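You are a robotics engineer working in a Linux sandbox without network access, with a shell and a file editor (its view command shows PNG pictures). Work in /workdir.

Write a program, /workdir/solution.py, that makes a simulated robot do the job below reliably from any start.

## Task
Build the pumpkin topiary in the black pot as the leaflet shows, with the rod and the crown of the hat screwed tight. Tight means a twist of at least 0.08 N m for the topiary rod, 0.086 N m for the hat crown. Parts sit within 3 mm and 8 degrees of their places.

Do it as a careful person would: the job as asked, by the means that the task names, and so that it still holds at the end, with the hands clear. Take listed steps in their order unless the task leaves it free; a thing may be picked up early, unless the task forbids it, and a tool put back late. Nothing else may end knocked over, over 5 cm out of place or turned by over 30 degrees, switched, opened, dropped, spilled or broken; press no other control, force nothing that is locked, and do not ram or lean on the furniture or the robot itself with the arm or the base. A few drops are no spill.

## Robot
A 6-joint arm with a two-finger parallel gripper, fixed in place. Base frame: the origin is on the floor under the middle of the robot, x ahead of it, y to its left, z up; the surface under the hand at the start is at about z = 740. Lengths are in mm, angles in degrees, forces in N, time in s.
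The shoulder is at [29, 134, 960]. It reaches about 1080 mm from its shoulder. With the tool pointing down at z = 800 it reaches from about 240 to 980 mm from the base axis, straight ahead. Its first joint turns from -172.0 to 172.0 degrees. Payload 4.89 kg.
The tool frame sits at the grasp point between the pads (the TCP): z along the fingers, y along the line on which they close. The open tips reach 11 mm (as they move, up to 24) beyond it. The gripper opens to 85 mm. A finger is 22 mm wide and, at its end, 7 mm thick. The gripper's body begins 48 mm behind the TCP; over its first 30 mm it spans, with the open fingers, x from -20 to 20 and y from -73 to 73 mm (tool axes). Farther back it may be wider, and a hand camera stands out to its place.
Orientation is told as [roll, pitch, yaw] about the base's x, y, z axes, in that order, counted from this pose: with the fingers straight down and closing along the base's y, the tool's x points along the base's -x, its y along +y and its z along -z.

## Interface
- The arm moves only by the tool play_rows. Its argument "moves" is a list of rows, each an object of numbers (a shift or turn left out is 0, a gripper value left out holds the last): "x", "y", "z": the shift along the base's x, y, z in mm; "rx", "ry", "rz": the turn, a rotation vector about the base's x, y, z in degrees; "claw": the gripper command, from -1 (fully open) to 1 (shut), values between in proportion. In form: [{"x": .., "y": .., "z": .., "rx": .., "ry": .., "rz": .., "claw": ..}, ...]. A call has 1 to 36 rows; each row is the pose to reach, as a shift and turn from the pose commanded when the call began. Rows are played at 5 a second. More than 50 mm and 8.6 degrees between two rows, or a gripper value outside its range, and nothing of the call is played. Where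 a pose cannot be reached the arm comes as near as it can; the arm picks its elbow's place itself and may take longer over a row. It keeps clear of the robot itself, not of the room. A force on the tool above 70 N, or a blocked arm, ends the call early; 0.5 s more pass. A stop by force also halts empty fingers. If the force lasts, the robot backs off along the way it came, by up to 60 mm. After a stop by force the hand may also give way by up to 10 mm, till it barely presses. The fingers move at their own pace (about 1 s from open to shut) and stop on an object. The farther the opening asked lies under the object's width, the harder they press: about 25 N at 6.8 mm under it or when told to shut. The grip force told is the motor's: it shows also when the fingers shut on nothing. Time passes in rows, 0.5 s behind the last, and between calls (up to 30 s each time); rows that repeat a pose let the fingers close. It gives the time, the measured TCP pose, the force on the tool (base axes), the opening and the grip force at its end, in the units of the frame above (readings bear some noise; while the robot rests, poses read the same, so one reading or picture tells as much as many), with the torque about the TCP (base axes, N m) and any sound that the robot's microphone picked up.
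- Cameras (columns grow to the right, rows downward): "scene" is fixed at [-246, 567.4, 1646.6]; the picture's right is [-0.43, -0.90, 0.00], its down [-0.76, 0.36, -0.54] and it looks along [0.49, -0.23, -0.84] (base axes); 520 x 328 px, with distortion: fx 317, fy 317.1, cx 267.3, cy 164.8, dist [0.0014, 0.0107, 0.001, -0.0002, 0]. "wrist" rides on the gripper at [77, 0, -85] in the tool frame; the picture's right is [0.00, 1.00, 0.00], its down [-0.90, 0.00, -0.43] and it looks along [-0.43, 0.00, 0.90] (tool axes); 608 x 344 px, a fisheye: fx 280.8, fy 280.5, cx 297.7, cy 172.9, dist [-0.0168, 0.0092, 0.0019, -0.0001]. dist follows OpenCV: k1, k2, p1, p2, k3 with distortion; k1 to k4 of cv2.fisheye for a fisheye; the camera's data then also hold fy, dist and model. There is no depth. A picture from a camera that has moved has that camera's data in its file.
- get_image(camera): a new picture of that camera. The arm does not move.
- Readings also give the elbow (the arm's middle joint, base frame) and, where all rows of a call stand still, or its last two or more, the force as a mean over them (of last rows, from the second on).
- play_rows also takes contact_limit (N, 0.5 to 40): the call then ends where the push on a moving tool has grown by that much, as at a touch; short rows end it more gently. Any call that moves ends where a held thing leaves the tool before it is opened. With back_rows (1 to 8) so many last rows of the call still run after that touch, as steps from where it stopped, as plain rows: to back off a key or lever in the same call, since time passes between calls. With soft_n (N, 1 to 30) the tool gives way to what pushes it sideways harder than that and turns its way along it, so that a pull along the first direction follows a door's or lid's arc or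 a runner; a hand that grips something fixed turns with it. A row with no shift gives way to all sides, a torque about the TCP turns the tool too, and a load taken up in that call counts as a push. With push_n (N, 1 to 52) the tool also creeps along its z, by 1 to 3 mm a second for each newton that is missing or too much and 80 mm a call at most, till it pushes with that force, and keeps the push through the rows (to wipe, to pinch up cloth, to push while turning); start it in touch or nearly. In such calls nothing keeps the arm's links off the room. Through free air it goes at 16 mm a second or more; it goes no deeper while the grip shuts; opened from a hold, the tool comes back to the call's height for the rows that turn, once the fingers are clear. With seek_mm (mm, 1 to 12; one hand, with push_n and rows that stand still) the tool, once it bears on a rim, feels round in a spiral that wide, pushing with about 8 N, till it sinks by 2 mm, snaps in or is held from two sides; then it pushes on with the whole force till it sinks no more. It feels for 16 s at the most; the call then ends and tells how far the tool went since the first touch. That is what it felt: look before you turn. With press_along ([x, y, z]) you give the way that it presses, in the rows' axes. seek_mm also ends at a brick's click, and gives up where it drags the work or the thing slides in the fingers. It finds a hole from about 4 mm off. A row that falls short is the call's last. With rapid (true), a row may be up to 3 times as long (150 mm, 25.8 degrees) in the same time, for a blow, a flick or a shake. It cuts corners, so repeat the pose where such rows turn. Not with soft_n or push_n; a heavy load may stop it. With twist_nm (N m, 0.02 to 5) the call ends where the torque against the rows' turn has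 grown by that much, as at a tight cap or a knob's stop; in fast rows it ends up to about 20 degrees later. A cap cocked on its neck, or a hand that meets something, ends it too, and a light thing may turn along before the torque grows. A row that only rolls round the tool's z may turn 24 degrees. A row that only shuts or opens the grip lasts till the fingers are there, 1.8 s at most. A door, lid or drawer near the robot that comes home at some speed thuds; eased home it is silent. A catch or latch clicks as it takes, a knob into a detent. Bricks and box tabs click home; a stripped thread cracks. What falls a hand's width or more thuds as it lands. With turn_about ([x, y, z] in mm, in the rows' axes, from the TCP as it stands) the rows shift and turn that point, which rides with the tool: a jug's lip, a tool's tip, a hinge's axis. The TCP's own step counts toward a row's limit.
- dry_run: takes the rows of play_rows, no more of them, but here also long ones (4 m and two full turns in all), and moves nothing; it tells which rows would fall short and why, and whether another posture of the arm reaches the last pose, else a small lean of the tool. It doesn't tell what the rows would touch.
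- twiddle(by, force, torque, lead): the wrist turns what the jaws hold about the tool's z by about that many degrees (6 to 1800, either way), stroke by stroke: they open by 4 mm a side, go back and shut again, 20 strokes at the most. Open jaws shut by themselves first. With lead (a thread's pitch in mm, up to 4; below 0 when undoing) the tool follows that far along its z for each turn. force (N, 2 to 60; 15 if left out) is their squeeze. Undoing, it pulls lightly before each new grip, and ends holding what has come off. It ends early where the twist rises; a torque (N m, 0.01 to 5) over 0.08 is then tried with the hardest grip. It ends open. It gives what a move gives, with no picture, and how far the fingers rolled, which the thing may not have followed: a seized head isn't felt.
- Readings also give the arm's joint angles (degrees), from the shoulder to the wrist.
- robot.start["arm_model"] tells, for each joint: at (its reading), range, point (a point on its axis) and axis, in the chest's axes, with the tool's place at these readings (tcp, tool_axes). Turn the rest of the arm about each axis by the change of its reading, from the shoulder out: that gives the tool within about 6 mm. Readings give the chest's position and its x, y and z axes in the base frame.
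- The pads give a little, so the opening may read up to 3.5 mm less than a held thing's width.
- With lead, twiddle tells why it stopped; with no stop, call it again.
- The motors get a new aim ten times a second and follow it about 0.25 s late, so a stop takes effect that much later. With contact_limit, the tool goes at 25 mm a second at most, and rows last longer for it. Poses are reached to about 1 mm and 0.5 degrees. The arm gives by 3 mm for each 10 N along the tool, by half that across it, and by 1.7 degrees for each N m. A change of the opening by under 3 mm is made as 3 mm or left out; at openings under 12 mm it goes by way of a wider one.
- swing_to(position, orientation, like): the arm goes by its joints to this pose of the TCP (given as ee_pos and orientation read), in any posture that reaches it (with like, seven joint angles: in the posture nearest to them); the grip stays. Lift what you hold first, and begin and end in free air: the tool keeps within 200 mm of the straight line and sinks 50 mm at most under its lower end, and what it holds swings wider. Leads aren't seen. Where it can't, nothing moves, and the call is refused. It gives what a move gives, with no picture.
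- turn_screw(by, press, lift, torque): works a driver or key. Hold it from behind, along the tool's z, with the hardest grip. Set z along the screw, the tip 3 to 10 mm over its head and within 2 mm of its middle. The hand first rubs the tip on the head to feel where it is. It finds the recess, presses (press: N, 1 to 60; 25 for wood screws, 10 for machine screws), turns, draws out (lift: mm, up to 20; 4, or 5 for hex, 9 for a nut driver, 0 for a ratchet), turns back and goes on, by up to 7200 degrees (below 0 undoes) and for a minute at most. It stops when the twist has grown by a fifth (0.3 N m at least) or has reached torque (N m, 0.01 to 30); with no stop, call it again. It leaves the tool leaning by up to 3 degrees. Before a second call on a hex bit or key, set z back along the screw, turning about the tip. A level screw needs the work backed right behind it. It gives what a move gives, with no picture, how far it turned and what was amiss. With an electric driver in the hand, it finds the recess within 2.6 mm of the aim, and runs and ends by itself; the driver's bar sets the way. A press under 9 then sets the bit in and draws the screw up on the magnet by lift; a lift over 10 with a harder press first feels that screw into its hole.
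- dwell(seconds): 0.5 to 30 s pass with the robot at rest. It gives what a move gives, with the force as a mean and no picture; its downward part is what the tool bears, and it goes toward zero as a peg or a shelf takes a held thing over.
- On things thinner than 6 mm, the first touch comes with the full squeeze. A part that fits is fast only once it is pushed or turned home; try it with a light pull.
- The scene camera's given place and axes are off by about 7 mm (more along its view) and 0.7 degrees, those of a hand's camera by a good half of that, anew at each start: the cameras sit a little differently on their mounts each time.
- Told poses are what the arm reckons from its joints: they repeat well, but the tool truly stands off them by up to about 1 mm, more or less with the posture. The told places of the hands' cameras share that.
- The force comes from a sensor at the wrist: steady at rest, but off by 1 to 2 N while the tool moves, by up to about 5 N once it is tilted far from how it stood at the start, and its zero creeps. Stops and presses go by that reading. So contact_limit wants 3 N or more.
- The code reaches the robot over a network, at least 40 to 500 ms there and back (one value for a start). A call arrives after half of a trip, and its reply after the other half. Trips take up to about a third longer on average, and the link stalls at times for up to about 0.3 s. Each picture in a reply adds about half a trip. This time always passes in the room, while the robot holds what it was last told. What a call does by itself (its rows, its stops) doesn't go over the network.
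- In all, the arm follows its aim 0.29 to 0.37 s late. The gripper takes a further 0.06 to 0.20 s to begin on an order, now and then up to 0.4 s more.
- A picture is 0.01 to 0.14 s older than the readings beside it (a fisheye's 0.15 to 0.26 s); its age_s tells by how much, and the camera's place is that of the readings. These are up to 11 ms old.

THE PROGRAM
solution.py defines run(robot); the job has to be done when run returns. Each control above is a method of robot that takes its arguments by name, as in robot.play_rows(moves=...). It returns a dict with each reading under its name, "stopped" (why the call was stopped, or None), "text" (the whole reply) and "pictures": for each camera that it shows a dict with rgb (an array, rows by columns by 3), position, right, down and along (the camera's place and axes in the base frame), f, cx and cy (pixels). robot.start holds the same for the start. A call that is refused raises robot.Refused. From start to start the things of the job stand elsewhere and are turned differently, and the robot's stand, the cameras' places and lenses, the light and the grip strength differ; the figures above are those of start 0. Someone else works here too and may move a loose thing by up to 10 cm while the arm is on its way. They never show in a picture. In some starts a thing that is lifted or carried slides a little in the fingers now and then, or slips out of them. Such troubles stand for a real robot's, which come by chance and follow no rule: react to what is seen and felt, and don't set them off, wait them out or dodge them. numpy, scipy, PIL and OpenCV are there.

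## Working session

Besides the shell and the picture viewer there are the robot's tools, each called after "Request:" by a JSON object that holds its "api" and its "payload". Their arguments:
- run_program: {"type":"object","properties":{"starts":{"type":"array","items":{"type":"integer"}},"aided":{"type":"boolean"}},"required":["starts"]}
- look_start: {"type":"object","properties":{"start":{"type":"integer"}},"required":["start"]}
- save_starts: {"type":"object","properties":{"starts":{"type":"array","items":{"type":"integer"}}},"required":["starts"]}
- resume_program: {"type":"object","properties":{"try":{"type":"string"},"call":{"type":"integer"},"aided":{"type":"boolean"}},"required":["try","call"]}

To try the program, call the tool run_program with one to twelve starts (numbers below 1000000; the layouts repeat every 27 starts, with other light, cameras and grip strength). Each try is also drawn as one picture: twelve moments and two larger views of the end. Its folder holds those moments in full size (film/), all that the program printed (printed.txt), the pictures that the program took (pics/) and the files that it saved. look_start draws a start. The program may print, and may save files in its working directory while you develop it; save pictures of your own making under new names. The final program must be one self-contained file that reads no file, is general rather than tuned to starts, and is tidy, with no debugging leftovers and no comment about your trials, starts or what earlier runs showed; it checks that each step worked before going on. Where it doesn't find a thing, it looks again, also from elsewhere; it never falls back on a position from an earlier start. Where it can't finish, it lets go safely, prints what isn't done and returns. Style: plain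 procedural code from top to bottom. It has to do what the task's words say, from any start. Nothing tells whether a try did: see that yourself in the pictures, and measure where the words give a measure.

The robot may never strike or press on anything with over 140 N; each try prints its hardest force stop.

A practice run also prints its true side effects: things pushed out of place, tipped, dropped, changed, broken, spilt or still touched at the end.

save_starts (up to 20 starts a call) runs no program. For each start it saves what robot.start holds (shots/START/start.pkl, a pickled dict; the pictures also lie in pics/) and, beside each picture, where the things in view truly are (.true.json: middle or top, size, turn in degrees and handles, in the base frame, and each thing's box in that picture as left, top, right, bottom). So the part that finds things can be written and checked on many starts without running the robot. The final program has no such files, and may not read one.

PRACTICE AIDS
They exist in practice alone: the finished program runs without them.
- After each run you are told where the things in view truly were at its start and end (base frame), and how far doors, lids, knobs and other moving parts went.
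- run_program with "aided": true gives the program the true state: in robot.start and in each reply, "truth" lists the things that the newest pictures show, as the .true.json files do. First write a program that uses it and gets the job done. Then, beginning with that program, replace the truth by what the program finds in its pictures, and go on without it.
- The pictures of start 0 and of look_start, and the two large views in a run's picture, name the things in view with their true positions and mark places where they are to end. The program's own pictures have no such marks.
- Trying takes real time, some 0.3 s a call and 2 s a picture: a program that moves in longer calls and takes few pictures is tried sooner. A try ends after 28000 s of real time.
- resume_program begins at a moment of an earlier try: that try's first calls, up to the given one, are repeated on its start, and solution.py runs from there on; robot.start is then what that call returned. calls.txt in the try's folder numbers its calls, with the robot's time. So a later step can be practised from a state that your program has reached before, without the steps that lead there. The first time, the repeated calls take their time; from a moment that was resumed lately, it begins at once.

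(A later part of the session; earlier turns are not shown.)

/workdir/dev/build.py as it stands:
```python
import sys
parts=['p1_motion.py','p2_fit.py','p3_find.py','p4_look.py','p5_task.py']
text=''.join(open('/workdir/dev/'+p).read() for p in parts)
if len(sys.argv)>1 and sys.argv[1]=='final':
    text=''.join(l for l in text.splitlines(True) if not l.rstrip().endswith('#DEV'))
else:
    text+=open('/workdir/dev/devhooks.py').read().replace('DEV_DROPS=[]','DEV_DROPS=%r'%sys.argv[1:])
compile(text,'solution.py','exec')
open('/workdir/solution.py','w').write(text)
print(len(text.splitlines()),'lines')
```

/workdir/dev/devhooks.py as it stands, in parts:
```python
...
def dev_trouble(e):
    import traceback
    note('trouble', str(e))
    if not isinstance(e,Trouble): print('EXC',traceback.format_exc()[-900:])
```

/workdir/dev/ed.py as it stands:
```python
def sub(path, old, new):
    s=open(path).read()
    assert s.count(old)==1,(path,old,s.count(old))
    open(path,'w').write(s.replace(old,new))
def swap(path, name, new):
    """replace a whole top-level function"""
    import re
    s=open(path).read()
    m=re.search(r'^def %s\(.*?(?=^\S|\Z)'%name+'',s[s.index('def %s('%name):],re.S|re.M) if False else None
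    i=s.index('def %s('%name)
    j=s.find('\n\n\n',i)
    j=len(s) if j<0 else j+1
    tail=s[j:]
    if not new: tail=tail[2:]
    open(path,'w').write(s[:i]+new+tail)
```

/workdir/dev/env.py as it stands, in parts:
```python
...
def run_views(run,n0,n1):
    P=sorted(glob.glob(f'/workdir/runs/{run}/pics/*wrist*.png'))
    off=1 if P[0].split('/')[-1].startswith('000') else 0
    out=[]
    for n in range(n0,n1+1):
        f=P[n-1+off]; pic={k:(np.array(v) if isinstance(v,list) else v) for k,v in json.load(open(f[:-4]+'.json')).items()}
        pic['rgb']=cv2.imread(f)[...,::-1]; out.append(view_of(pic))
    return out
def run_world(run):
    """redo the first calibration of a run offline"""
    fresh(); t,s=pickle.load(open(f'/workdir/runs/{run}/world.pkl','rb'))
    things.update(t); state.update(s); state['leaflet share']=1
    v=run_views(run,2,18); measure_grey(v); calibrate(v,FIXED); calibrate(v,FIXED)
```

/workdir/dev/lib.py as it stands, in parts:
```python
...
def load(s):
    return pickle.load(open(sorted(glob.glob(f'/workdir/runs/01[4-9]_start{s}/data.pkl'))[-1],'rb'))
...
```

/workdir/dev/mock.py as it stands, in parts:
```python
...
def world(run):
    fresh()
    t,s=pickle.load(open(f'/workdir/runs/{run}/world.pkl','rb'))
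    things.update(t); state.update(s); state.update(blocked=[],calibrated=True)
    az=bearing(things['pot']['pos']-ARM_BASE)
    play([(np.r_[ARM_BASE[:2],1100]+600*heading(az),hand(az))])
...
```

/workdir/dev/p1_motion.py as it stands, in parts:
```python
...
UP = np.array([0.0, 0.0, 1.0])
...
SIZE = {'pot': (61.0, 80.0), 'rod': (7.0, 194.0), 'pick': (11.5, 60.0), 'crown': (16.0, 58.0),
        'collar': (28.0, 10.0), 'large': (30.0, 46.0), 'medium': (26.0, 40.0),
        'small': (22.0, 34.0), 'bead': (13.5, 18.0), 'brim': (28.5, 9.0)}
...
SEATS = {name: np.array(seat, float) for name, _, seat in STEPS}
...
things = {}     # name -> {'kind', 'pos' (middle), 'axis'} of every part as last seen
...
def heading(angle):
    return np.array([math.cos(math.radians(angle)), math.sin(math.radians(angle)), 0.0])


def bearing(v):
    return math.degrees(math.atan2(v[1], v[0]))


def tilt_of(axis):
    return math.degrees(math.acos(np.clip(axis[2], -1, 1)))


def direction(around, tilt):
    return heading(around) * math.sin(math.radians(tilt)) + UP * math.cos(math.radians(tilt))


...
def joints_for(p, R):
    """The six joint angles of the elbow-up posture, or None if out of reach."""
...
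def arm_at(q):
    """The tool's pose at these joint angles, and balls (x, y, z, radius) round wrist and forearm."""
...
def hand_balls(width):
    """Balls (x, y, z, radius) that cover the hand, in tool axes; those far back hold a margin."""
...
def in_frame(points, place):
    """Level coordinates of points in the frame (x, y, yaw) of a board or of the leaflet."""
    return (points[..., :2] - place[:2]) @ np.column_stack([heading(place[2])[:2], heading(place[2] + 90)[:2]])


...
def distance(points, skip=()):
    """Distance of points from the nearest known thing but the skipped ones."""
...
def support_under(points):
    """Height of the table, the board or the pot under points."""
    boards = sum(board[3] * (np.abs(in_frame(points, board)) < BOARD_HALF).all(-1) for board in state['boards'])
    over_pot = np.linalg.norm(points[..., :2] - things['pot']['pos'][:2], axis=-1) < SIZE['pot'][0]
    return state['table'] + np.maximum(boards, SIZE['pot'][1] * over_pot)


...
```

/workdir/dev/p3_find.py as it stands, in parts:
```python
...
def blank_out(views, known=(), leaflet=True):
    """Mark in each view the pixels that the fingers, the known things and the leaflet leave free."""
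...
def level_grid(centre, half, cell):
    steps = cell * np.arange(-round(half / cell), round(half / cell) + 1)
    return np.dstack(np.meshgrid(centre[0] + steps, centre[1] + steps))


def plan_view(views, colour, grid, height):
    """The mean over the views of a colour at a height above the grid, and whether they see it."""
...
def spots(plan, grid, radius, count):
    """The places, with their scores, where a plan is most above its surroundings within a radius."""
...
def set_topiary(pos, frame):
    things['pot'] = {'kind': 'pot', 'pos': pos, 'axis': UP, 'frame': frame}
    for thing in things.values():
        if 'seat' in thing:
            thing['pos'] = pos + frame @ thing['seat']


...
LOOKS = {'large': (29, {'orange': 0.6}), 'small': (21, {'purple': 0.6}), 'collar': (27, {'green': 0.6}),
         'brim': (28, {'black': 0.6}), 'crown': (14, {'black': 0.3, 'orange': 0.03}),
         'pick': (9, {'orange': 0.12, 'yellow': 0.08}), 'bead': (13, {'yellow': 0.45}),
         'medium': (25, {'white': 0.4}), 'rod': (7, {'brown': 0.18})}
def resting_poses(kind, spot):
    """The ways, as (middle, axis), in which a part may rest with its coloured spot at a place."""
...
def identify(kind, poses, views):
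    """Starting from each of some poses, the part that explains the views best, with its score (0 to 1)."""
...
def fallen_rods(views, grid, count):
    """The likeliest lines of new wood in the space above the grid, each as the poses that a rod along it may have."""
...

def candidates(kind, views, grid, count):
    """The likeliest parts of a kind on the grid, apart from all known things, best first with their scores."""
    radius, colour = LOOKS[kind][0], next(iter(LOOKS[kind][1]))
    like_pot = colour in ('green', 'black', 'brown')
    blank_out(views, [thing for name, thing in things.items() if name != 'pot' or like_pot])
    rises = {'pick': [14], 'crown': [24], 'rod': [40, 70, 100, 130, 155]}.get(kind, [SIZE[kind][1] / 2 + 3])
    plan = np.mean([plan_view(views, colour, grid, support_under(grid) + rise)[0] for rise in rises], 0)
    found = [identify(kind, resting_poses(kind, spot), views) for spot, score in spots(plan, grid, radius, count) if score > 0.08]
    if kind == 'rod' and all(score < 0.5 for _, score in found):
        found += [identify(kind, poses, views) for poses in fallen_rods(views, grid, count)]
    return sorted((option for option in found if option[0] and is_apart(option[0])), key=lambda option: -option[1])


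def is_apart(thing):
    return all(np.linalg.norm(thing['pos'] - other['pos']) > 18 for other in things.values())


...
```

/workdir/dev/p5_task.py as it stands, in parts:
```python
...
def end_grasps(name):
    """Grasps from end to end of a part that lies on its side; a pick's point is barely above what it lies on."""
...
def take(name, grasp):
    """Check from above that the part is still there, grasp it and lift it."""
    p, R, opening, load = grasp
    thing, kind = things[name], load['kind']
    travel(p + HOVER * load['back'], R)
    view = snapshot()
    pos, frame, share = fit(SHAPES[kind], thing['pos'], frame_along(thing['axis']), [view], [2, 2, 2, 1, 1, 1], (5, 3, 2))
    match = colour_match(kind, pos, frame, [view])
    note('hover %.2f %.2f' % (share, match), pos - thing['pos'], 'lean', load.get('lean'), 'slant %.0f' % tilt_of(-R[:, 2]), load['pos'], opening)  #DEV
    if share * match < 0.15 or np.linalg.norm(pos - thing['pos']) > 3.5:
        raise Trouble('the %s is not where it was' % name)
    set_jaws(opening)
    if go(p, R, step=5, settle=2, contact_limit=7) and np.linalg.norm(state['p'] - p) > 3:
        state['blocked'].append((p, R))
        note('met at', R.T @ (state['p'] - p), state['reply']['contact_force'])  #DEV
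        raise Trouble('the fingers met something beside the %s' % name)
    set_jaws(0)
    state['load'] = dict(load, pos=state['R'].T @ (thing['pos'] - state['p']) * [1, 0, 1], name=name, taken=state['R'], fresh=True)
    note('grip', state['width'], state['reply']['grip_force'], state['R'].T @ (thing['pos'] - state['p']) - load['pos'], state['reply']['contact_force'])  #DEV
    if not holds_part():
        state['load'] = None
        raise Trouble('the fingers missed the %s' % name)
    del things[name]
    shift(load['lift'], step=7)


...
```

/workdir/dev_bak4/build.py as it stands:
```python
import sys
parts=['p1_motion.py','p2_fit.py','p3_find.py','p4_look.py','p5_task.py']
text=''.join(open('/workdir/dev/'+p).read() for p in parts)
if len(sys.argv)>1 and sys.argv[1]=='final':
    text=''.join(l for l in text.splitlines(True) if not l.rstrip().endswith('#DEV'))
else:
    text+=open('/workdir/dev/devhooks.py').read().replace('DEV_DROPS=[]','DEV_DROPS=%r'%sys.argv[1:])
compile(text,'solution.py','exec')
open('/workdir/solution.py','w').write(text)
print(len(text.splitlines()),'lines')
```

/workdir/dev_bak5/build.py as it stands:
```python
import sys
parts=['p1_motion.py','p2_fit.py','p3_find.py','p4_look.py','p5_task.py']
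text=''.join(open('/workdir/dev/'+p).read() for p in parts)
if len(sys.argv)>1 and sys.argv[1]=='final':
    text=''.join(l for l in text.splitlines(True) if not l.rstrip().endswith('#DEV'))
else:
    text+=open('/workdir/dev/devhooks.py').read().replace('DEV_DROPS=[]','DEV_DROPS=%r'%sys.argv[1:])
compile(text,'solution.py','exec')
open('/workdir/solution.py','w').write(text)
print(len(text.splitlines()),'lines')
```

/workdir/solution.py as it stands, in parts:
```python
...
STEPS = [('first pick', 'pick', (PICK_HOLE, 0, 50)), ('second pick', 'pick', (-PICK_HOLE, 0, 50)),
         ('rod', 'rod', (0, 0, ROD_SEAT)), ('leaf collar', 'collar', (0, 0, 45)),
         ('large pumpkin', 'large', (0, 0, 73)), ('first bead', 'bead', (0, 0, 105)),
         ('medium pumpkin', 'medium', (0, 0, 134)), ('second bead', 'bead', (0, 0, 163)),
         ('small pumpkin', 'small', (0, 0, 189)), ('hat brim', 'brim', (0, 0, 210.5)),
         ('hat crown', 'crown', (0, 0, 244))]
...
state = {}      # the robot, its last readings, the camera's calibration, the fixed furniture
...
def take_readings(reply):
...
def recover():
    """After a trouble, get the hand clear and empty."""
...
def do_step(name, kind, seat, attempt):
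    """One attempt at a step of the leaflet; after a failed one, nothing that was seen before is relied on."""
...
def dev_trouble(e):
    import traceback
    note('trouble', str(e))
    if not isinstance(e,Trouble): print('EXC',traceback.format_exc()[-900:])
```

```bash
cd /workdir; python3 dev/build.py 'first pick' 'second pick' rod 'leaf collar' 'large pumpkin' 'first bead' 'medium pumpkin' 'second bead' 'small pumpkin' 'hat brim' 'hat crown'; sed -i "s/    note('trouble', str(e))/    note('trouble', str(e))/" dev/devhooks.py
```

```text
1834 lines
```

Request:
{"api": "run_program", "payload": {"starts": [3,7,10,13,18,25], "aided": true}}

```text
start 3: the program ran to its end; ended at 3155 s after 1860 calls; force stops 0; side effects: none; picture: runs/045_start3/film.png
truly, at the start (base frame, mm): topiary pot middle [494.0, 149.0, 780.0], turned -61.0 degrees; leaf collar middle [580.0, 354.0, 757.0], turned -14.0 degrees; large bored pumpkin middle [548.0, 534.0, 763.0], turned 87.0 degrees; spacer bead middle [447.0, 476.0, 761.0], turned 146.0 degrees; medium bored pumpkin middle [371.0, 315.0, 772.0], turned 143.0 degrees; spacer bead middle [562.0, 275.0, 749.0], turned 79.0 degrees; small bored pumpkin middle [504.0, -100.0, 783.0], turned -93.0 degrees; hat brim middle [494.0, 371.0, 757.0], turned -154.0 degrees; candy corn pick middle [541.0, -333.0, 752.0], turned 154.0 degrees; candy corn pick middle [418.0, -195.0, 776.0], turned -93.0 degrees; topiary rod middle [578.0, -200.0, 841.0], turned -93.0 degrees; hat crown middle [419.0, -95.0, 795.0], turned -93.0 degrees; topiary parts board middle [490.0, 390.0, 746.0], turned -90.0 degrees; topiary leaflet middle [806.0, 141.0, 873.0], turned -79.0 degrees
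truly, at the end (base frame, mm): topiary pot middle [494.0, 149.0, 780.0], turned -62.0 degrees; leaf collar middle [495.0, 149.0, 825.0], turned 130.0 degrees; large bored pumpkin middle [495.0, 150.0, 853.0], turned 68.0 degrees; spacer bead middle [495.0, 149.0, 943.0], turned -91.0 degrees; medium bored pumpkin middle [494.0, 149.0, 914.0], turned -144.0 degrees; small bored pumpkin middle [495.0, 149.0, 969.0], turned -99.0 degrees; hat brim middle [495.0, 149.0, 990.0], turned 107.0 degrees; candy corn pick middle [473.0, 191.0, 830.0], turned 179.0 degrees; candy corn pick middle [517.0, 108.0, 830.0], turned -155.0 degrees; hat crown middle [495.0, 149.0, 1024.0], turned -163.0 degrees; topiary leaflet middle [806.0, 141.0, 873.0], turned -79.0 degrees; topiary parts board middle [490.0, 390.0, 746.0], turned -90.0 degrees
While putting on the first pick: test drop
While putting on the second pick: test drop
While putting on the rod: test drop
While putting on the leaf collar: test drop
While putting on the large pumpkin: test drop
While putting on the first bead: test drop
While putting on the medium pumpkin: test drop
While putting on the second bead: test drop
While putting on the small pumpkin: test drop
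While putting on the hat brim: test drop
While putting on the hat crown: test drop
While putting on the hat crown: the hat crown is not where it was
While putting on the hat crown: the hat crown is not where it was
The topiary is built.

start 7: the program ran to its end; ended at 3202 s after 1881 calls; force stops 0; side effects: none; picture: runs/045_start7/film.png
truly, at the start (base frame, mm): topiary pot middle [343.0, 390.0, 780.0], turned -157.0 degrees; leaf collar middle [303.0, 668.0, 752.0], turned -1.0 degrees; large bored pumpkin middle [74.0, 735.0, 763.0], turned -81.0 degrees; spacer bead middle [18.0, 631.0, 761.0], turned 158.0 degrees; medium bored pumpkin middle [129.0, 486.0, 772.0], turned 129.0 degrees; spacer bead middle [190.0, 534.0, 761.0], turned -60.0 degrees; small bored pumpkin middle [486.0, 272.0, 783.0], turned -42.0 degrees; hat brim middle [35.0, 549.0, 757.0], turned -139.0 degrees; candy corn pick middle [617.0, 143.0, 751.0], turned 95.0 degrees; candy corn pick middle [349.0, 138.0, 752.0], turned -18.0 degrees; topiary rod middle [610.0, 268.0, 841.0], turned -42.0 degrees; hat crown middle [430.0, 208.0, 795.0], turned -42.0 degrees; topiary fittings board middle [520.0, 241.0, 753.0], turned -42.0 degrees
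truly, at the end (base frame, mm): topiary pot middle [344.0, 391.0, 780.0], turned -157.0 degrees; leaf collar middle [344.0, 391.0, 825.0], turned 0.0 degrees; large bored pumpkin middle [344.0, 391.0, 853.0], turned 177.0 degrees; spacer bead middle [344.0, 391.0, 943.0], turned -20.0 degrees; medium bored pumpkin middle [344.0, 391.0, 914.0], turned -28.0 degrees; small bored pumpkin middle [344.0, 391.0, 969.0], turned 35.0 degrees; hat brim middle [344.0, 391.0, 990.0], turned 137.0 degrees; candy corn pick middle [387.0, 409.0, 830.0], turned 110.0 degrees; candy corn pick middle [301.0, 372.0, 830.0], turned -85.0 degrees; hat crown middle [344.0, 391.0, 1024.0], turned -91.0 degrees; topiary leaflet middle [540.0, 689.0, 873.0], turned -39.0 degrees; topiary parts board middle [141.0, 623.0, 746.0], turned -45.0 degrees; topiary fittings board middle [520.0, 241.0, 753.0], turned -42.0 degrees
While putting on the first pick: test drop
While putting on the second pick: the second pick is nowhere to be seen
While putting on the second pick: test drop
While putting on the rod: test drop
While putting on the leaf collar: test drop
While putting on the large pumpkin: test drop
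While putting on the first bead: test drop
While putting on the medium pumpkin: test drop
While putting on the second bead: test drop
While putting on the small pumpkin: test drop
While putting on the hat brim: test drop
While putting on the hat crown: test drop
The topiary is built.

start 10: the program ran to its end; ended at 3772 s after 2261 calls; force stops 0; side effects: topiary small on the floor; picture: runs/045_start10/film.png
truly, at the start (base frame, mm): topiary pot middle [428.0, 599.0, 780.0], turned -138.0 degrees; leaf collar middle [349.0, 966.0, 745.0], turned -39.0 degrees; large bored pumpkin middle [108.0, 751.0, 775.0], turned -116.0 degrees; spacer bead middle [71.0, 827.0, 749.0], turned -45.0 degrees; medium bored pumpkin middle [155.0, 626.0, 766.0], turned -86.0 degrees; spacer bead middle [311.0, 756.0, 761.0], turned -69.0 degrees; small bored pumpkin middle [562.0, 415.0, 783.0], turned -45.0 degrees; hat brim middle [150.0, 895.0, 744.0], turned -152.0 degrees; candy corn pick middle [633.0, 344.0, 776.0], turned -45.0 degrees; candy corn pick middle [693.0, 220.0, 751.0], turned 13.0 degrees; topiary rod middle [686.0, 404.0, 841.0], turned -45.0 degrees; hat crown middle [502.0, 355.0, 795.0], turned -45.0 degrees
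truly, at the end (base frame, mm): topiary pot middle [428.0, 600.0, 780.0], turned -138.0 degrees; leaf collar middle [428.0, 600.0, 825.0], turned 51.0 degrees; large bored pumpkin middle [428.0, 600.0, 853.0], turned 114.0 degrees; spacer bead middle [428.0, 600.0, 943.0], turned 92.0 degrees; medium bored pumpkin middle [429.0, 599.0, 914.0], turned 157.0 degrees; hat brim middle [150.0, 895.0, 744.0], turned -152.0 degrees; candy corn pick middle [393.0, 569.0, 830.0], turned -4.0 degrees; candy corn pick middle [463.0, 631.0, 830.0], turned -32.0 degrees; topiary rod middle [428.0, 599.0, 908.0], turned 60.0 degrees; hat crown middle [502.0, 355.0, 795.0], turned -45.0 degrees; topiary leaflet middle [634.0, 817.0, 873.0], turned -45.0 degrees; topiary parts board middle [222.0, 782.0, 746.0], turned -45.0 degrees; topiary fittings board middle [594.0, 382.0, 753.0], turned -45.0 degrees
While putting on the first pick: test drop
While putting on the second pick: test drop
While putting on the rod: test drop
While putting on the leaf collar: test drop
While putting on the large pumpkin: test drop
While putting on the first bead: test drop
While putting on the medium pumpkin: test drop
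While putting on the second bead: test drop
While putting on the small pumpkin: test drop
While putting on the small pumpkin: the small pumpkin is nowhere to be seen
While putting on the small pumpkin: the small pumpkin is nowhere to be seen
While putting on the small pumpkin: the small pumpkin is nowhere to be seen
While putting on the small pumpkin: the small pumpkin is nowhere to be seen
While putting on the small pumpkin: the small pumpkin is nowhere to be seen
While putting on the small pumpkin: the small pumpkin is nowhere to be seen
While putting on the small pumpkin: the small pumpkin is nowhere to be seen
While putting on the small pumpkin: the small pumpkin is nowhere to be seen
While putting on the small pumpkin: the small pumpkin is nowhere to be seen
Not done: small pumpkin, hat brim, hat crown

start 13: the program ran to its end; ended at 2488 s after 1347 calls; force stops 0; side effects: none; picture: runs/045_start13/film.png
truly, at the start (base frame, mm): topiary pot middle [357.0, 494.0, 780.0], turned 17.0 degrees; leaf collar middle [286.0, 663.0, 757.0], turned -51.0 degrees; large bored pumpkin middle [45.0, 694.0, 768.0], turned 41.0 degrees; spacer bead middle [189.0, 715.0, 761.0], turned -107.0 degrees; medium bored pumpkin middle [119.0, 530.0, 772.0], turned -46.0 degrees; spacer bead middle [172.0, 563.0, 761.0], turned 39.0 degrees; small bored pumpkin middle [521.0, 291.0, 783.0], turned -54.0 degrees; hat brim middle [-17.0, 635.0, 751.0], turned -131.0 degrees; candy corn pick middle [591.0, 137.0, 751.0], turned 168.0 degrees; candy corn pick middle [336.0, 201.0, 751.0], turned 87.0 degrees; topiary rod middle [642.0, 261.0, 841.0], turned -54.0 degrees; hat crown middle [452.0, 242.0, 795.0], turned -54.0 degrees; topiary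 fittings board middle [547.0, 254.0, 753.0], turned -54.0 degrees
truly, at the end (base frame, mm): topiary pot middle [357.0, 494.0, 780.0], turned 17.0 degrees; leaf collar middle [463.0, 609.0, 768.0], turned -156.0 degrees; large bored pumpkin middle [45.0, 694.0, 768.0], turned 41.0 degrees; spacer bead middle [189.0, 715.0, 761.0], turned -107.0 degrees; medium bored pumpkin middle [119.0, 530.0, 772.0], turned -46.0 degrees; spacer bead middle [172.0, 563.0, 761.0], turned 39.0 degrees; small bored pumpkin middle [521.0, 291.0, 783.0], turned -54.0 degrees; hat brim middle [-17.0, 635.0, 751.0], turned -131.0 degrees; candy corn pick middle [402.0, 508.0, 830.0], turned -35.0 degrees; candy corn pick middle [312.0, 481.0, 830.0], turned -100.0 degrees; topiary rod middle [357.0, 494.0, 908.0], turned 10.0 degrees; hat crown middle [452.0, 242.0, 795.0], turned -54.0 degrees; topiary leaflet middle [573.0, 667.0, 873.0], turned -40.0 degrees; topiary parts board middle [146.0, 624.0, 746.0], turned -46.0 degrees
While putting on the first pick: test drop
While putting on the second pick: the second pick is nowhere to be seen
While putting on the second pick: test drop
While putting on the rod: test drop
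While putting on the leaf collar: test drop
While putting on the leaf collar: the leaf collar is not where it was
While putting on the leaf collar: the leaf collar is not where it was
While putting on the leaf collar: the leaf collar is not where it was
While putting on the leaf collar: the leaf collar is not where it was
While putting on the leaf collar: the leaf collar is not where it was
While putting on the leaf collar: the leaf collar is not where it was
While putting on the leaf collar: the leaf collar is not where it was
While putting on the leaf collar: the leaf collar is not where it was
While putting on the leaf collar: the leaf collar is not where it was
Not done: leaf collar, large pumpkin, first bead, medium pumpkin, second bead, small pumpkin, hat brim, hat crown

start 18: the program ran to its end; ended at 3152 s after 1789 calls; force stops 0; side effects: none; picture: runs/045_start18/film.png
truly, at the start (base frame, mm): topiary pot middle [362.0, 407.0, 780.0], turned -71.0 degrees; leaf collar middle [364.0, 681.0, 752.0], turned 57.0 degrees; large bored pumpkin middle [270.0, 656.0, 775.0], turned -144.0 degrees; spacer bead middle [187.0, 673.0, 761.0], turned 67.0 degrees; medium bored pumpkin middle [204.0, 508.0, 772.0], turned 142.0 degrees; spacer bead middle [313.0, 591.0, 761.0], turned -13.0 degrees; small bored pumpkin middle [573.0, 280.0, 783.0], turned -49.0 degrees; hat brim middle [117.0, 724.0, 744.0], turned -22.0 degrees; candy corn pick middle [640.0, 205.0, 776.0], turned -49.0 degrees; candy corn pick middle [580.0, 152.0, 776.0], turned -49.0 degrees; topiary rod middle [696.0, 261.0, 841.0], turned -49.0 degrees; hat crown middle [510.0, 223.0, 795.0], turned -49.0 degrees; topiary parts board middle [212.0, 623.0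, 746.0], turned -45.0 degrees
truly, at the end (base frame, mm): topiary pot middle [362.0, 409.0, 780.0], turned -74.0 degrees; leaf collar middle [362.0, 409.0, 825.0], turned 77.0 degrees; large bored pumpkin middle [362.0, 409.0, 853.0], turned 135.0 degrees; spacer bead middle [363.0, 409.0, 885.0], turned -33.0 degrees; medium bored pumpkin middle [363.0, 409.0, 914.0], turned -91.0 degrees; spacer bead middle [362.0, 408.0, 943.0], turned -13.0 degrees; small bored pumpkin middle [362.0, 409.0, 969.0], turned -150.0 degrees; hat brim middle [362.0, 409.0, 990.0], turned -64.0 degrees; candy corn pick middle [349.0, 454.0, 830.0], turned 164.0 degrees; candy corn pick middle [375.0, 364.0, 830.0], turned 85.0 degrees; hat crown middle [362.0, 409.0, 1024.0], turned -91.0 degrees; topiary parts board middle [212.0, 623.0, 746.0], turned -45.0 degrees; topiary leaflet middle [636.0, 674.0, 873.0], turned -37.0 degrees
While putting on the first pick: test drop
While putting on the second pick: test drop
While putting on the rod: test drop
While putting on the leaf collar: test drop
While putting on the large pumpkin: test drop
While putting on the first bead: test drop
While putting on the medium pumpkin: test drop
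While putting on the second bead: test drop
While putting on the small pumpkin: test drop
While putting on the hat brim: stopped in row 9: the held thing left the tool; the commanded pose is now the measured one
While putting on the hat crown: test drop
The topiary is built.

start 25: the program ran to its end; ended at 3612 s after 2038 calls; force stops 0; side effects: none; picture: runs/045_start25/film.png
truly, at the start (base frame, mm): topiary pot middle [340.0, 327.0, 780.0], turned -180.0 degrees; leaf collar middle [289.0, 584.0, 757.0], turned 109.0 degrees; large bored pumpkin middle [134.0, 569.0, 775.0], turned 139.0 degrees; spacer bead middle [25.0, 568.0, 761.0], turned 126.0 degrees; medium bored pumpkin middle [130.0, 474.0, 772.0], turned -45.0 degrees; spacer bead middle [205.0, 498.0, 761.0], turned -135.0 degrees; small bored pumpkin middle [534.0, 241.0, 783.0], turned -49.0 degrees; hat brim middle [184.0, 750.0, 751.0], turned -77.0 degrees; candy corn pick middle [633.0, 87.0, 751.0], turned 92.0 degrees; candy corn pick middle [395.0, 96.0, 751.0], turned -5.0 degrees; topiary rod middle [657.0, 221.0, 841.0], turned -49.0 degrees; hat crown middle [470.0, 186.0, 795.0], turned -49.0 degrees; topiary parts board middle [154.0, 569.0, 746.0], turned -45.0 degrees
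truly, at the end (base frame, mm): topiary pot middle [340.0, 328.0, 780.0], turned 179.0 degrees; leaf collar middle [339.0, 328.0, 825.0], turned 33.0 degrees; large bored pumpkin middle [340.0, 328.0, 853.0], turned 170.0 degrees; spacer bead middle [340.0, 328.0, 943.0], turned -96.0 degrees; medium bored pumpkin middle [339.0, 328.0, 914.0], turned 147.0 degrees; spacer bead middle [340.0, 329.0, 885.0], turned -47.0 degrees; small bored pumpkin middle [339.0, 329.0, 969.0], turned 177.0 degrees; hat brim middle [339.0, 328.0, 990.0], turned -122.0 degrees; candy corn pick middle [387.0, 328.0, 830.0], turned 145.0 degrees; candy corn pick middle [292.0, 329.0, 830.0], turned -95.0 degrees; hat crown middle [340.0, 328.0, 1024.0], turned -39.0 degrees; topiary leaflet middle [586.0, 623.0, 873.0], turned -42.0 degrees; topiary fittings board middle [564.0, 206.0, 753.0], turned -49.0 degrees; topiary parts board middle [154.0, 569.0, 746.0], turned -45.0 degrees
While putting on the first pick: test drop
While putting on the second pick: the second pick is nowhere to be seen
While putting on the second pick: test drop
While putting on the rod: test drop
While putting on the leaf collar: test drop
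While putting on the large pumpkin: test drop
While putting on the first bead: test drop
While putting on the medium pumpkin: test drop
While putting on the second bead: test drop
While putting on the second bead: the fingers missed the second bead
While putting on the small pumpkin: test drop
While putting on the hat brim: test drop
While putting on the hat crown: test drop
While putting on the hat crown: the hat crown is not where it was
While putting on the hat crown: the hat crown is not where it was
The topiary is built.
```

```bash
cd /workdir; awk '/DROPPED leaf/{f=1} f' runs/045_start13/log.txt | grep -E "collar|trouble" | head -8 | cut -c1-160; for r in 3 25; do echo; awk '/DROPPED hat crown/{f=1} f' runs/045_start$r/log.txt | grep -E "crown|trouble|hover|grip" | head -16 | cut -c1-160; done; grep "DROPPED small" runs/045_start10/log.txt; cat dev/pics.py; cat dev/env.py
```

```text
1450 #130 DROPPED leaf collar [326.6 627.0 852.8]
1452 #130 trouble test drop
1484 #133 seated collar 0.21 1.00 [-0.2 0.1 -3.1] 0.14 err[-105.9 -113.3 53.9]t90
1529 #143 collar (0.33) (err[-4.9 17.6 -22.5]t90)
1567 #147 locate leaf collar 4 (0.14 0.16) (37.15 [2.7 -16.2 9.0] err[-2.1 1.4 -13.6]t90)
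1567 #147 trouble the leaf collar is not where it was
1597 #150 seated collar 0.22 0.99 [0.0 0.1 -4.5] 0.17 err[-105.6 -113.6 52.5]t90
1642 #160 collar (0.32) (err[-4.7 17.8 -23.5]t90)

2667 #296 DROPPED hat crown [608.8 116.0 854.2]
2668 #296 trouble test drop
2719 #306 crown (0.59) (err[-0.1 -0.4 -0.3]t0)
2748 #310 locate hat crown 4 (0.89) (0.17 [0.4 0.0 0.0] err[0.3 -0.4 -0.3]t0)
2754 #311 hover 0.79 0.00 [0.0 -0.3 0.8] lean 20 slant 20 [1.5 0.0 -0.0] 46.00
2754 #311 trouble the hat crown is not where it was
2800 #321 crown (0.58) (err[-0.2 -0.3 -0.1]t0)
2829 #325 locate hat crown 4 (0.90) (0.08 [0.4 -0.2 -0.0] err[0.2 -0.6 -0.1]t0)
2835 #326 hover 0.79 0.00 [-0.0 -0.4 0.6] lean 20 slant 20 [1.5 0.0 -0.0] 46.00
2835 #326 trouble the hat crown is not where it was
2882 #336 crown (0.58) (err[-0.2 -0.4 -0.1]t0)
2911 #340 locate hat crown 4 (0.91) (0.16 [0.6 -0.0 -0.0] err[0.4 -0.4 -0.2]t0)
2928 #341 hover 0.92 1.00 [-0.3 -0.0 0.5] lean -20 slant 20 [-1.5 0.0 -0.0] 46.00
2935 #341 grip 31.70 24.60 [-0.0 0.1 0.3] (1.20 0.40 1.00)
2974 #345 locate hat crown 4 (0.91) (0.13 [0.9 -0.1 -0.2] err[0.7 -0.1 -0.2]t0)
2978 #346 hover 0.90 1.00 [0.1 0.1 0.2] lean 0 slant 0 [0.0 0.0 -2.9] 46.00

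3088 #345 DROPPED hat crown [461.1 355.3 854.4]
3090 #345 trouble test drop
3146 #355 crown (0.53) (err[-0.8 0.4 -0.2]t0)
3174 #359 locate hat crown 4 (0.90) (0.24 [0.0 0.4 -0.2] err[-0.8 0.7 -0.4]t0)
3180 #360 hover 0.77 0.00 [0.3 -0.1 0.5] lean 20 slant 20 [1.5 0.0 -0.0] 46.00
3180 #360 trouble the hat crown is not where it was
3232 #370 crown (0.45) (err[-0.7 0.3 0.2]t0)
3260 #374 locate hat crown 4 (0.87) (0.17 [0.0 0.4 -0.6] err[-0.7 0.7 -0.4]t0)
3268 #375 hover 0.74 0.00 [0.0 -0.1 0.1] lean 20 slant 20 [1.5 0.0 -0.0] 46.00
3268 #375 trouble the hat crown is not where it was
3319 #385 crown (0.45) (err[-0.7 0.4 -0.6]t0)
3350 #389 locate hat crown 4 (0.89) (0.11 [0.1 0.2 0.2] err[-0.6 0.6 -0.3]t0)
3366 #390 hover 0.91 1.00 [-0.4 -0.5 0.2] lean -20 slant 20 [-1.5 0.0 -0.0] 46.00
3374 #390 grip 31.50 30.80 [-0.0 0.2 0.2] (-0.30 -0.10 1.80)
3421 #394 locate hat crown 4 (0.90) (0.19 [-1.2 0.2 -0.2] err[-0.8 0.8 -0.2]t0)
3425 #395 hover 0.90 1.00 [0.6 -0.4 -0.0] lean 0 slant 0 [0.0 0.0 -2.9] 46.00
2323 #240 DROPPED small pumpkin [545.6 643.4 955.4]
import sys,glob
sys.path.insert(0,'/workdir/dev')
from mont import montage
files=[];labs=[]
for a in sys.argv[2:]:
    run,ns=a.split(':')
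    P=sorted(glob.glob(f'/workdir/runs/{run}/pics/*wrist*.png'))
    for n in ns.split(','):
        files.append(P[int(n)-1+(1 if P[0].split('/')[-1].startswith('000') else 0)]); labs.append(run+' '+n)
montage(files,'/workdir/dev/m1.png',cols=int(sys.argv[1]),labels=labs)
import sys,os,time,json
sys.path.insert(0,'/workdir/dev')
from lib import *
for part in ('p1_motion.py','p2_fit.py','p3_find.py','p4_look.py','p5_task.py','devhooks.py'):
    exec(compile(open('/workdir/dev/'+part).read(),part,'exec'))
from mont import montage
np.set_printoptions(precision=2,suppress=True,linewidth=200)
def fresh():
    things.clear(); state.clear(); _dev['truth']={}
    state.update(claw=-1.0, load=None, table=740.0, boards=[], leaflet=None, calibrated=False, mount=(np.zeros(3), np.eye(3), 1.0), grey=np.array([0.0, 0.08, 4.9]),width=85.0, **{'leaflet share':0.0,'first survey':[]})
def draw(shape,pos,frame,view,h=55,sc=3,centre=None):
    u,v=project(view,pos if centre is None else centre).round().astype(int)
    im=cv2.copyMakeBorder(np.clip((view['rgb']**(1/2.2)-4)*1.4,0,255).astype(np.uint8)[...,::-1],400,400,400,400,0)[v+400-h:v+400+h,u+400-h:u+400+h]
    im=cv2.resize(im,None,fx=sc,fy=sc,interpolation=cv2.INTER_CUBIC)
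    for x,y in outline(shape,pos,frame,view)[1]:
        cv2.circle(im,(int(round(((x-u+h+0.5)*sc-0.5))),int(round(((y-v+h+0.5)*sc-0.5)))),0,(255,255,0),-1)
    return im
import glob
def run_views(run,n0,n1):
    P=sorted(glob.glob(f'/workdir/runs/{run}/pics/*wrist*.png'))
    off=1 if P[0].split('/')[-1].startswith('000') else 0
    out=[]
    for n in range(n0,n1+1):
        f=P[n-1+off]; pic={k:(np.array(v) if isinstance(v,list) else v) for k,v in json.load(open(f[:-4]+'.json')).items()}
        pic['rgb']=cv2.imread(f)[...,::-1]; out.append(view_of(pic))
    return out
def run_world(run):
    """redo the first calibration of a run offline"""
    fresh(); t,s=pickle.load(open(f'/workdir/runs/{run}/world.pkl','rb'))
    things.update(t); state.update(s); state['leaflet share']=1
    v=run_views(run,2,18); measure_grey(v); calibrate(v,FIXED); calibrate(v,FIXED)
```

```bash
cd /workdir; grep -E " topiary 0\.[0-3]" runs/0[2-4]*/log.txt | cut -c1-110 | head -20; echo; grep -E "locate" runs/0[2-4]*/log.txt | python3 -c "
import sys,re
for l in sys.stdin:
    m=re.search(r'\(([\d.]+) \[([-\d.]+) ([-\d.]+) ([-\d.]+)\]',l)
    if m and abs(float(m[2]))+abs(float(m[3]))>25 and not re.match(r'runs/0(33|44|45)',l): print(l.strip()[:130])
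" | head -30; grep -E "over pot 0\.[0-2]" runs/0[2-4]*/log.txt | cut -c1-110 | head -20
```

```text
runs/022_start2/log.txt: 733 #100 topiary 0.00 0 [0.0 0.0 0.0] err[0.0 0.8 -0.0]t0
runs/022_start2/log.txt: 738 #100 topiary 0.00 0 [0.0 0.0 0.0] err[0.0 0.8 -0.0]t0
runs/022_start2/log.txt: 743 #100 topiary 0.00 0 [0.0 0.0 0.0] err[0.0 0.8 -0.0]t0
runs/022_start2/log.txt: 748 #100 topiary 0.00 0 [0.0 0.0 0.0] err[0.0 0.8 -0.0]t0
runs/042_start1000/log.txt: 388 #32 topiary 0.15 3 [-0.7 1.8 -0.0] 

runs/029_start5/log.txt: 594 #69 locate rod 4 (0.31 0.40 0.30 0.16 0.15) (90.55 [-65.5 -71.8 1.7] err[-42.6 -74.7 1.1]t105)
runs/022_start6/log.txt: 894 #83 over pot 0.18 [-0.2 0.2 -0.0] [31.3 52.5 44.6 57.3 85.3 5.6]
runs/033_start21/log.txt: 551 #67 over pot 0.20 [-0.2 0.6 -0.0] 57
runs/044_start0/log.txt: 573 #67 over pot 0.21 [-0.3 0.0 0.0] 52
runs/044_start2/log.txt: 595 #77 over pot 0.18 [0.7 0.5 -0.0] 60
runs/044_start5/log.txt: 733 #72 over pot 0.29 [0.5 -0.0 0.0] 67
runs/045_start3/log.txt: 689 #94 over pot 0.28 [0.7 0.4 -0.0] 66
runs/045_start7/log.txt: 929 #130 over pot 0.17 [0.3 0.4 -0.0] 42
```

```bash
cd /workdir; python3 - <<'E'
import sys; sys.path.insert(0,'dev')
from ed import *
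sub('dev/p5_task.py',"if share * match < 0.15 or np.linalg.norm","if (share < 0.6 and share * match < 0.15) or np.linalg.norm")
swap('dev/p3_find.py','candidates','''def poses_on_rim(kind, spot):
    """The ways in which a flat ring may stand on its rim at a place, upright or propped."""
    floor = np.r_[spot[:2], support_under(spot)]
    return [(floor + SIZE[kind][0] * UP, direction(a, tilt)) for tilt in (90, 60) for a in range(0, 360, 20)]


def candidates(kind, views, grid, count):
    """The likeliest parts of a kind on the grid, apart from all known things, best first with their scores."""
    def places(rises, radius):
        plan = np.mean([plan_view(views, colour, grid, support_under(grid) + rise)[0] for rise in rises], 0)
        return [spot for spot, score in spots(plan, grid, radius, count) if score > 0.08]
    colour = next(iter(LOOKS[kind][1]))
    like_pot = colour in ('green', 'black', 'brown')
    blank_out(views, [thing for name, thing in things.items() if name != 'pot' or like_pot])
    rises = {'pick': [14], 'crown': [24], 'rod': [40, 70, 100, 130, 155]}.get(kind, [SIZE[kind][1] / 2 + 3])
    found = [identify(kind, resting_poses(kind, spot), views) for spot in places(rises, LOOKS[kind][0])]
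    if all(score < 0.5 for _, score in found):
        if kind == 'rod':
            found += [identify(kind, poses, views) for poses in fallen_rods(views, grid, count)]
        elif kind in ('collar', 'brim'):
            found += [identify(kind, poses_on_rim(kind, spot), views) for spot in places([15, 28, 41], 14)]
    found = [(thing, score) for thing, score in found if thing and is_apart(thing)]
    return sorted(found, key=lambda option: -option[1])
''')
E
cat > /tmp/t1.py <<'E'
exec(open('/workdir/dev/env.py').read())
run='045_start13'; run_world(run)
for n in ('first pick','second pick','rod'):
    things[n]={'kind':things.get(n,{'kind':'pick'})['kind'],'axis':UP,'seat':SEATS[n]}
set_topiary(things['pot']['pos'],things['pot']['frame'])
del things['leaf collar']
for a,b in ((134,143),(144,147),(151,160)):
    v=run_views(run,a,b)
    f=candidates('collar',v,level_grid(things['pot']['pos'],620,4),3)
    print([(t['pos']-[463,609,768],round(tilt_of(t['axis'])),round(s,2)) for t,s in f])
E
python3 /tmp/t1.py; python3 dev/pics.py 2 045_start13:144,145,146,147
```

```text
   0 #0 calibrate 0.78 [3.7 4.7 8.3] 0.9976 [357.0 494.7 780.0] 
   0 #0 calibrate 0.78 [3.7 4.7 8.3] 0.9976 [357.0 494.7 780.0] 
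[(array([-177.82,   53.78,  -10.95]), 3, 0.73)]
[(array([-177.07,   54.4 ,  -12.22]), 1, 0.56)]
[(array([-177.76,   53.72,  -11.3 ]), 4, 0.76)]
```

View /workdir/dev/m1.png

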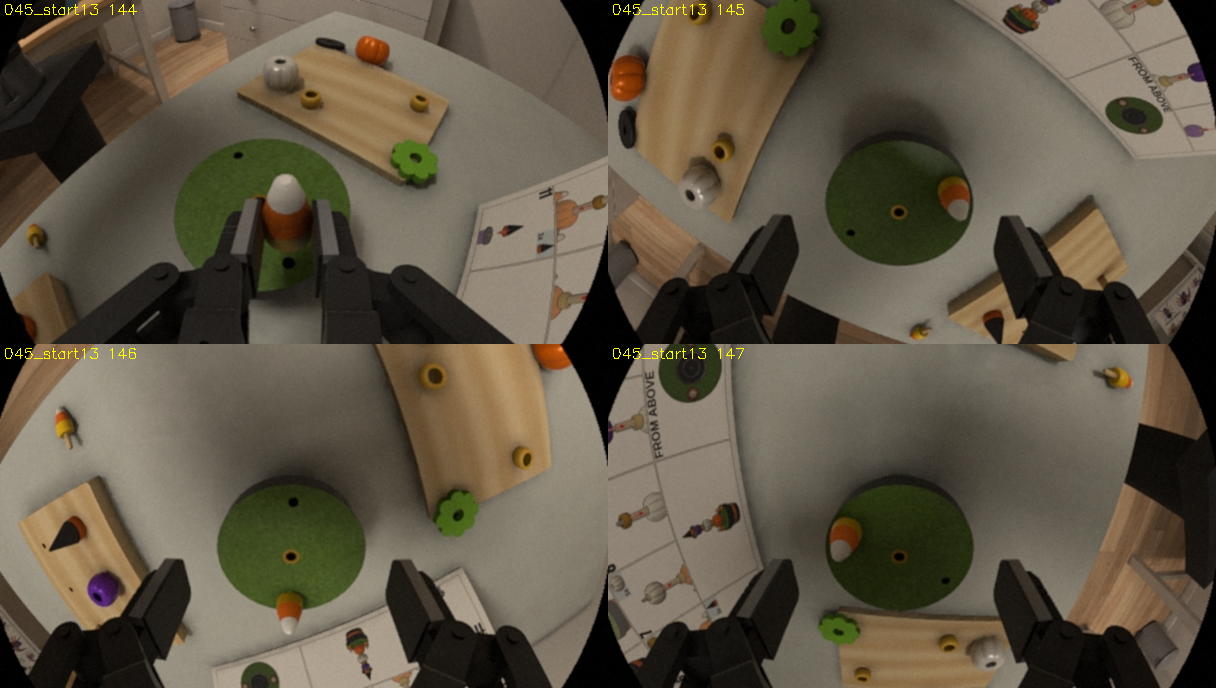

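```bash
cd /workdir; ls runs/045_start13/pics/*wrist.png | wc -l; ls runs/045_start13/pics/*wrist.png | sed -n '15,22p;$p' | xargs -n1 basename | tr '\n' ' '; sed -i "s#P=sorted(glob.glob(f'/workdir/runs/{run}/pics/\*wrist\*.png'))#P=sorted(glob.glob(f'/workdir/runs/{run}/pics/*wrist*.png'),key=lambda f:int(f.split('/')[-1].split('_')[0]))#" dev/env.py dev/pics.py; python3 /tmp/t1.py; python3 dev/pics.py 2 045_start13:144,145,146,147
```

```text
284
055_wrist.png 061_wrist.png 067_wrist.png 072_wrist.png 076_wrist.png 083_wrist.png 089_wrist.png 092_wrist.png 998_wrist.png    0 #0 calibrate 0.78 [3.7 4.7 8.3] 0.9976 [357.0 494.7 780.0] 
   0 #0 calibrate 0.78 [3.7 4.7 8.3] 0.9976 [357.0 494.7 780.0] 
[(array([-0.41, -0.04, -0.13]), 90, 0.7), (array([ -4.76,  17.74, -23.15]), 22, np.float32(0.33))]
[(array([-4.77, -1.31, -1.3 ]), 90, 0.37), (array([17.69,  3.54,  3.01]), 63, np.float32(0.19)), (array([  1.03,   1.17, -16.56]), 32, np.float32(0.18))]
[(array([-0.24, -0.24,  0.14]), 90, 0.71), (array([ -4.72,  17.78, -23.35]), 22, np.float32(0.32))]
```

View /workdir/dev/m1.png

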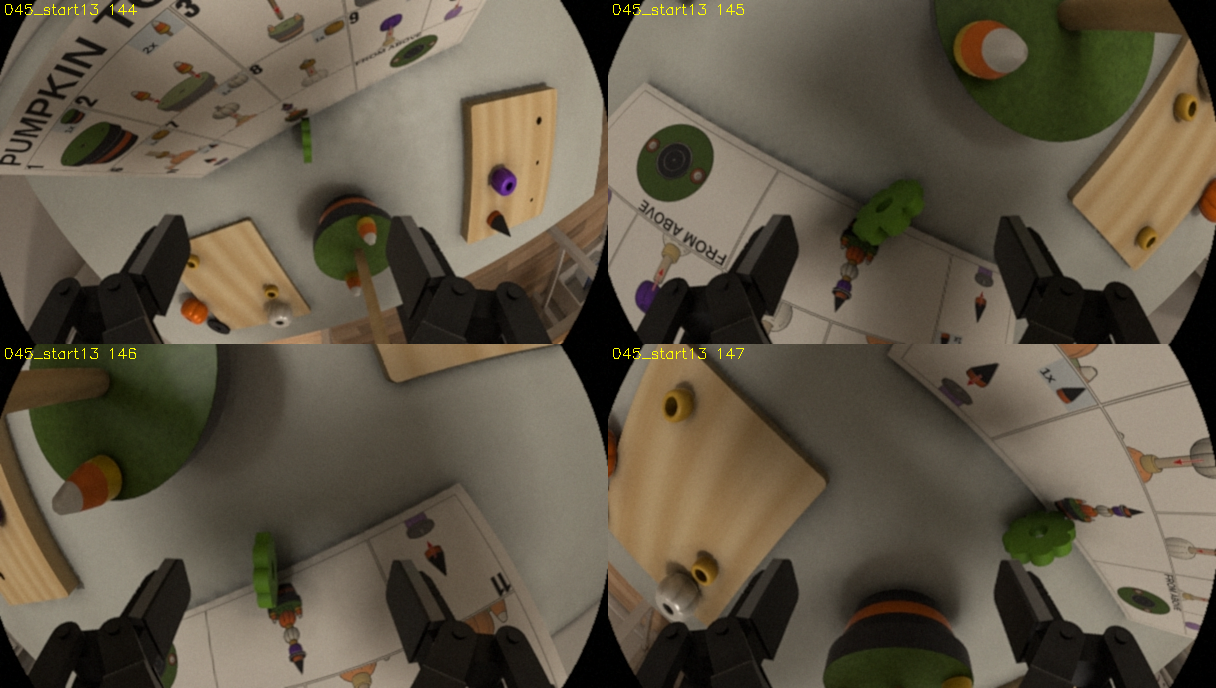

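```bash
cd /workdir; cat > dev/x1.py <<'E'


def run(robot):
    import pickle,re
    RUN,DONE,LAST=XARGS
    state.update({'robot': robot, 'claw': -1.0, 'load': None, 'calibrated': True, 'brought': None, 'blocked': [], 'first survey': [],
                  'leaflet share':1.0,'mount': (np.zeros(3), np.eye(3), 1.0), 'grey': np.array([0.0, 0.08, 4.9])})
    t,s=WORLD; things.update(t); state.update(s); state['mount']=MOUNT
    for name,kind,seat in STEPS[:DONE]: things[name]={'kind':kind,'axis':UP,'seat':SEATS[name]}
    set_topiary(things['pot']['pos'],things['pot']['frame'])
    take_readings(robot.start)
    for number,(name,kind,seat) in enumerate(STEPS[DONE:LAST]):
        for attempt in range(number==0,5):
            try:
                if attempt: recover()
                do_step(name,kind,seat,attempt); print('DONE',name); break
            except Exception as e:
                dev_trouble(e); print(name,e)
        else: return
E
cat > dev/resume.py <<'E'
"""resume.py RUN done last: build a solution that goes on from a moment of RUN"""
exec(open('/workdir/dev/env.py').read())
os.system('python3 /workdir/dev/build.py')
run_=sys.argv[1]; run_world(run_)
W=pickle.load(open(f'/workdir/runs/{run_}/world.pkl','rb'))
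open('/workdir/solution.py','a').write('\nimport pickle\nXARGS=%r\nWORLD,MOUNT=pickle.loads(%r)\n'%((run_,int(sys.argv[2]),int(sys.argv[3])),pickle.dumps((W,state['mount'])))+open('/workdir/dev/x1.py').read())
E
python3 dev/resume.py 045_start13 3 4; awk '$2>1447 && $2<1458' runs/045_start13/calls.txt
```

```text
1846 lines
   0 #0 calibrate 0.78 [3.7 4.7 8.3] 0.9976 [357.0 494.7 780.0] 
   0 #0 calibrate 0.78 [3.7 4.7 8.3] 0.9976 [357.0 494.7 780.0] 
754 1447.8 s play_rows
755 1450.1 s play_rows
756 1451.6 s play_rows
757 1453.4 s dwell
758 1455.3 s play_rows
759 1455.6 s dry_run
```

Request:
{"api": "resume_program", "payload": {"try": "045_start13", "call": 756, "aided": true}}

```text
start 13: the program ran to its end; ended at 1822 s after 210 calls; force stops 0; side effects: none; picture: runs/046_start13/film.png
truly, at the start (base frame, mm): topiary pot middle [357.0, 494.0, 780.0], turned 17.0 degrees; leaf collar middle [286.0, 663.0, 757.0], turned -51.0 degrees; large bored pumpkin middle [45.0, 694.0, 768.0], turned 41.0 degrees; spacer bead middle [189.0, 715.0, 761.0], turned -107.0 degrees; medium bored pumpkin middle [119.0, 530.0, 772.0], turned -46.0 degrees; spacer bead middle [172.0, 563.0, 761.0], turned 39.0 degrees; small bored pumpkin middle [521.0, 291.0, 783.0], turned -54.0 degrees; hat brim middle [-17.0, 635.0, 751.0], turned -131.0 degrees; candy corn pick middle [591.0, 137.0, 751.0], turned 168.0 degrees; candy corn pick middle [336.0, 201.0, 751.0], turned 87.0 degrees; topiary rod middle [642.0, 261.0, 841.0], turned -54.0 degrees; hat crown middle [452.0, 242.0, 795.0], turned -54.0 degrees; topiary fittings board middle [547.0, 254.0, 753.0], turned -54.0 degrees
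truly, at the end (base frame, mm): topiary pot middle [357.0, 494.0, 780.0], turned 17.0 degrees; leaf collar middle [463.0, 609.0, 768.0], turned -156.0 degrees; large bored pumpkin middle [45.0, 694.0, 768.0], turned 41.0 degrees; spacer bead middle [189.0, 715.0, 761.0], turned -107.0 degrees; medium bored pumpkin middle [119.0, 530.0, 772.0], turned -46.0 degrees; spacer bead middle [172.0, 563.0, 761.0], turned 39.0 degrees; small bored pumpkin middle [521.0, 291.0, 783.0], turned -54.0 degrees; hat brim middle [-17.0, 635.0, 751.0], turned -131.0 degrees; candy corn pick middle [402.0, 508.0, 830.0], turned -35.0 degrees; candy corn pick middle [312.0, 481.0, 830.0], turned -100.0 degrees; topiary rod middle [357.0, 494.0, 908.0], turned 10.0 degrees; hat crown middle [452.0, 242.0, 795.0], turned -54.0 degrees; topiary leaflet middle [573.0, 667.0, 873.0], turned -40.0 degrees; topiary parts board middle [146.0, 624.0, 746.0], turned -46.0 degrees; topiary fittings board middle [547.0, 254.0, 753.0], turned -54.0 degrees
leaf collar the fingers cannot get at the leaf collar
leaf collar the fingers cannot get at the leaf collar
leaf collar the fingers cannot get at the leaf collar
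leaf collar the fingers cannot get at the leaf collar
```

```bash
cd /workdir; grep -E "collar" runs/046_start13/log.txt | head -4 | cut -c1-150; cat > /tmp/t2.py <<'E'
__name__='x'
exec(open('/workdir/dev/mock.py').read())
world('045_start13')
for n in ('first pick','second pick','rod'): seat(n)
name='leaf collar'
v=None
lf=state['leaflet']; n=heading(lf[2]+90)
things[name]={'kind':'collar','pos':np.array([463,609,768.]),'axis':heading(lf[2]+8)}
print('leaflet',lf,'local',in_frame(things[name]['pos'],lf),'pot dist',np.linalg.norm((things[name]['pos']-things['pot']['pos'])[:2]))
g=end_grasps(name); print(len(g),[round(x[0],1) for x in g])
for s,p,R,o,l in g[:18:2]:
    q=joints_for(p,R); b=hand_balls(o); d=distance(p+b[:,:3]@R.T,[name])-b[:,3]; a=arm_at(q)[2]; e=distance(a[:,:3],[name])-a[:,3]
    print(round(bearing(R[:,0])),round(d.min(),1),b[d.argmin()],round(e.min()))
E
python3 /tmp/t2.py
```

```text
1510 #10 collar (0.72 0.33) (err[-0.3 0.1 -0.7]t90)
1543 #14 locate leaf collar 4 (0.60 0.47 0.15 0.14) (89.63 [-0.0 0.0 1.0] err[-0.3 0.2 0.3]t90)
1543 #14 trouble the fingers cannot get at the leaf collar
1604 #24 collar (0.71 0.32) (err[-0.3 0.0 -0.8]t90)
leaflet [573.66 667.95 -40.36] local [ -46.14 -116.58] pot dist 155.88856151050396
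18 [np.float64(-0.1), np.float64(2.0), np.float64(2.7), np.float64(3.3), np.float64(4.0), np.float64(3.3), np.float64(2.7), np.float64(2.0), np.float64(1.3), np.float64(1.3), np.float64(2.0), np.float64(2.7), np.float64(3.3), np.float64(4.0), np.float64(3.3), np.float64(2.7), np.float64(2.0), np.float64(-0.1)]
-122 0.7 [-11.   -17.    23.95   0.  ] -31
-122 4.2 [-11.   -17.    23.95   0.  ] -34
-122 7.7 [-11.   -17.    23.95   0.  ] -37
-122 11.2 [-11.   -17.    23.95   0.  ] -40
-122 8.9 [  83.    0. -103.   24.] -42
58 -12.4 [  83.    0. -103.   24.] -41
58 -15.9 [  83.    0. -103.   24.] -39
58 -19.4 [  83.    0. -103.   24.] -36
58 -22.9 [  83.    0. -103.   24.] -33
```

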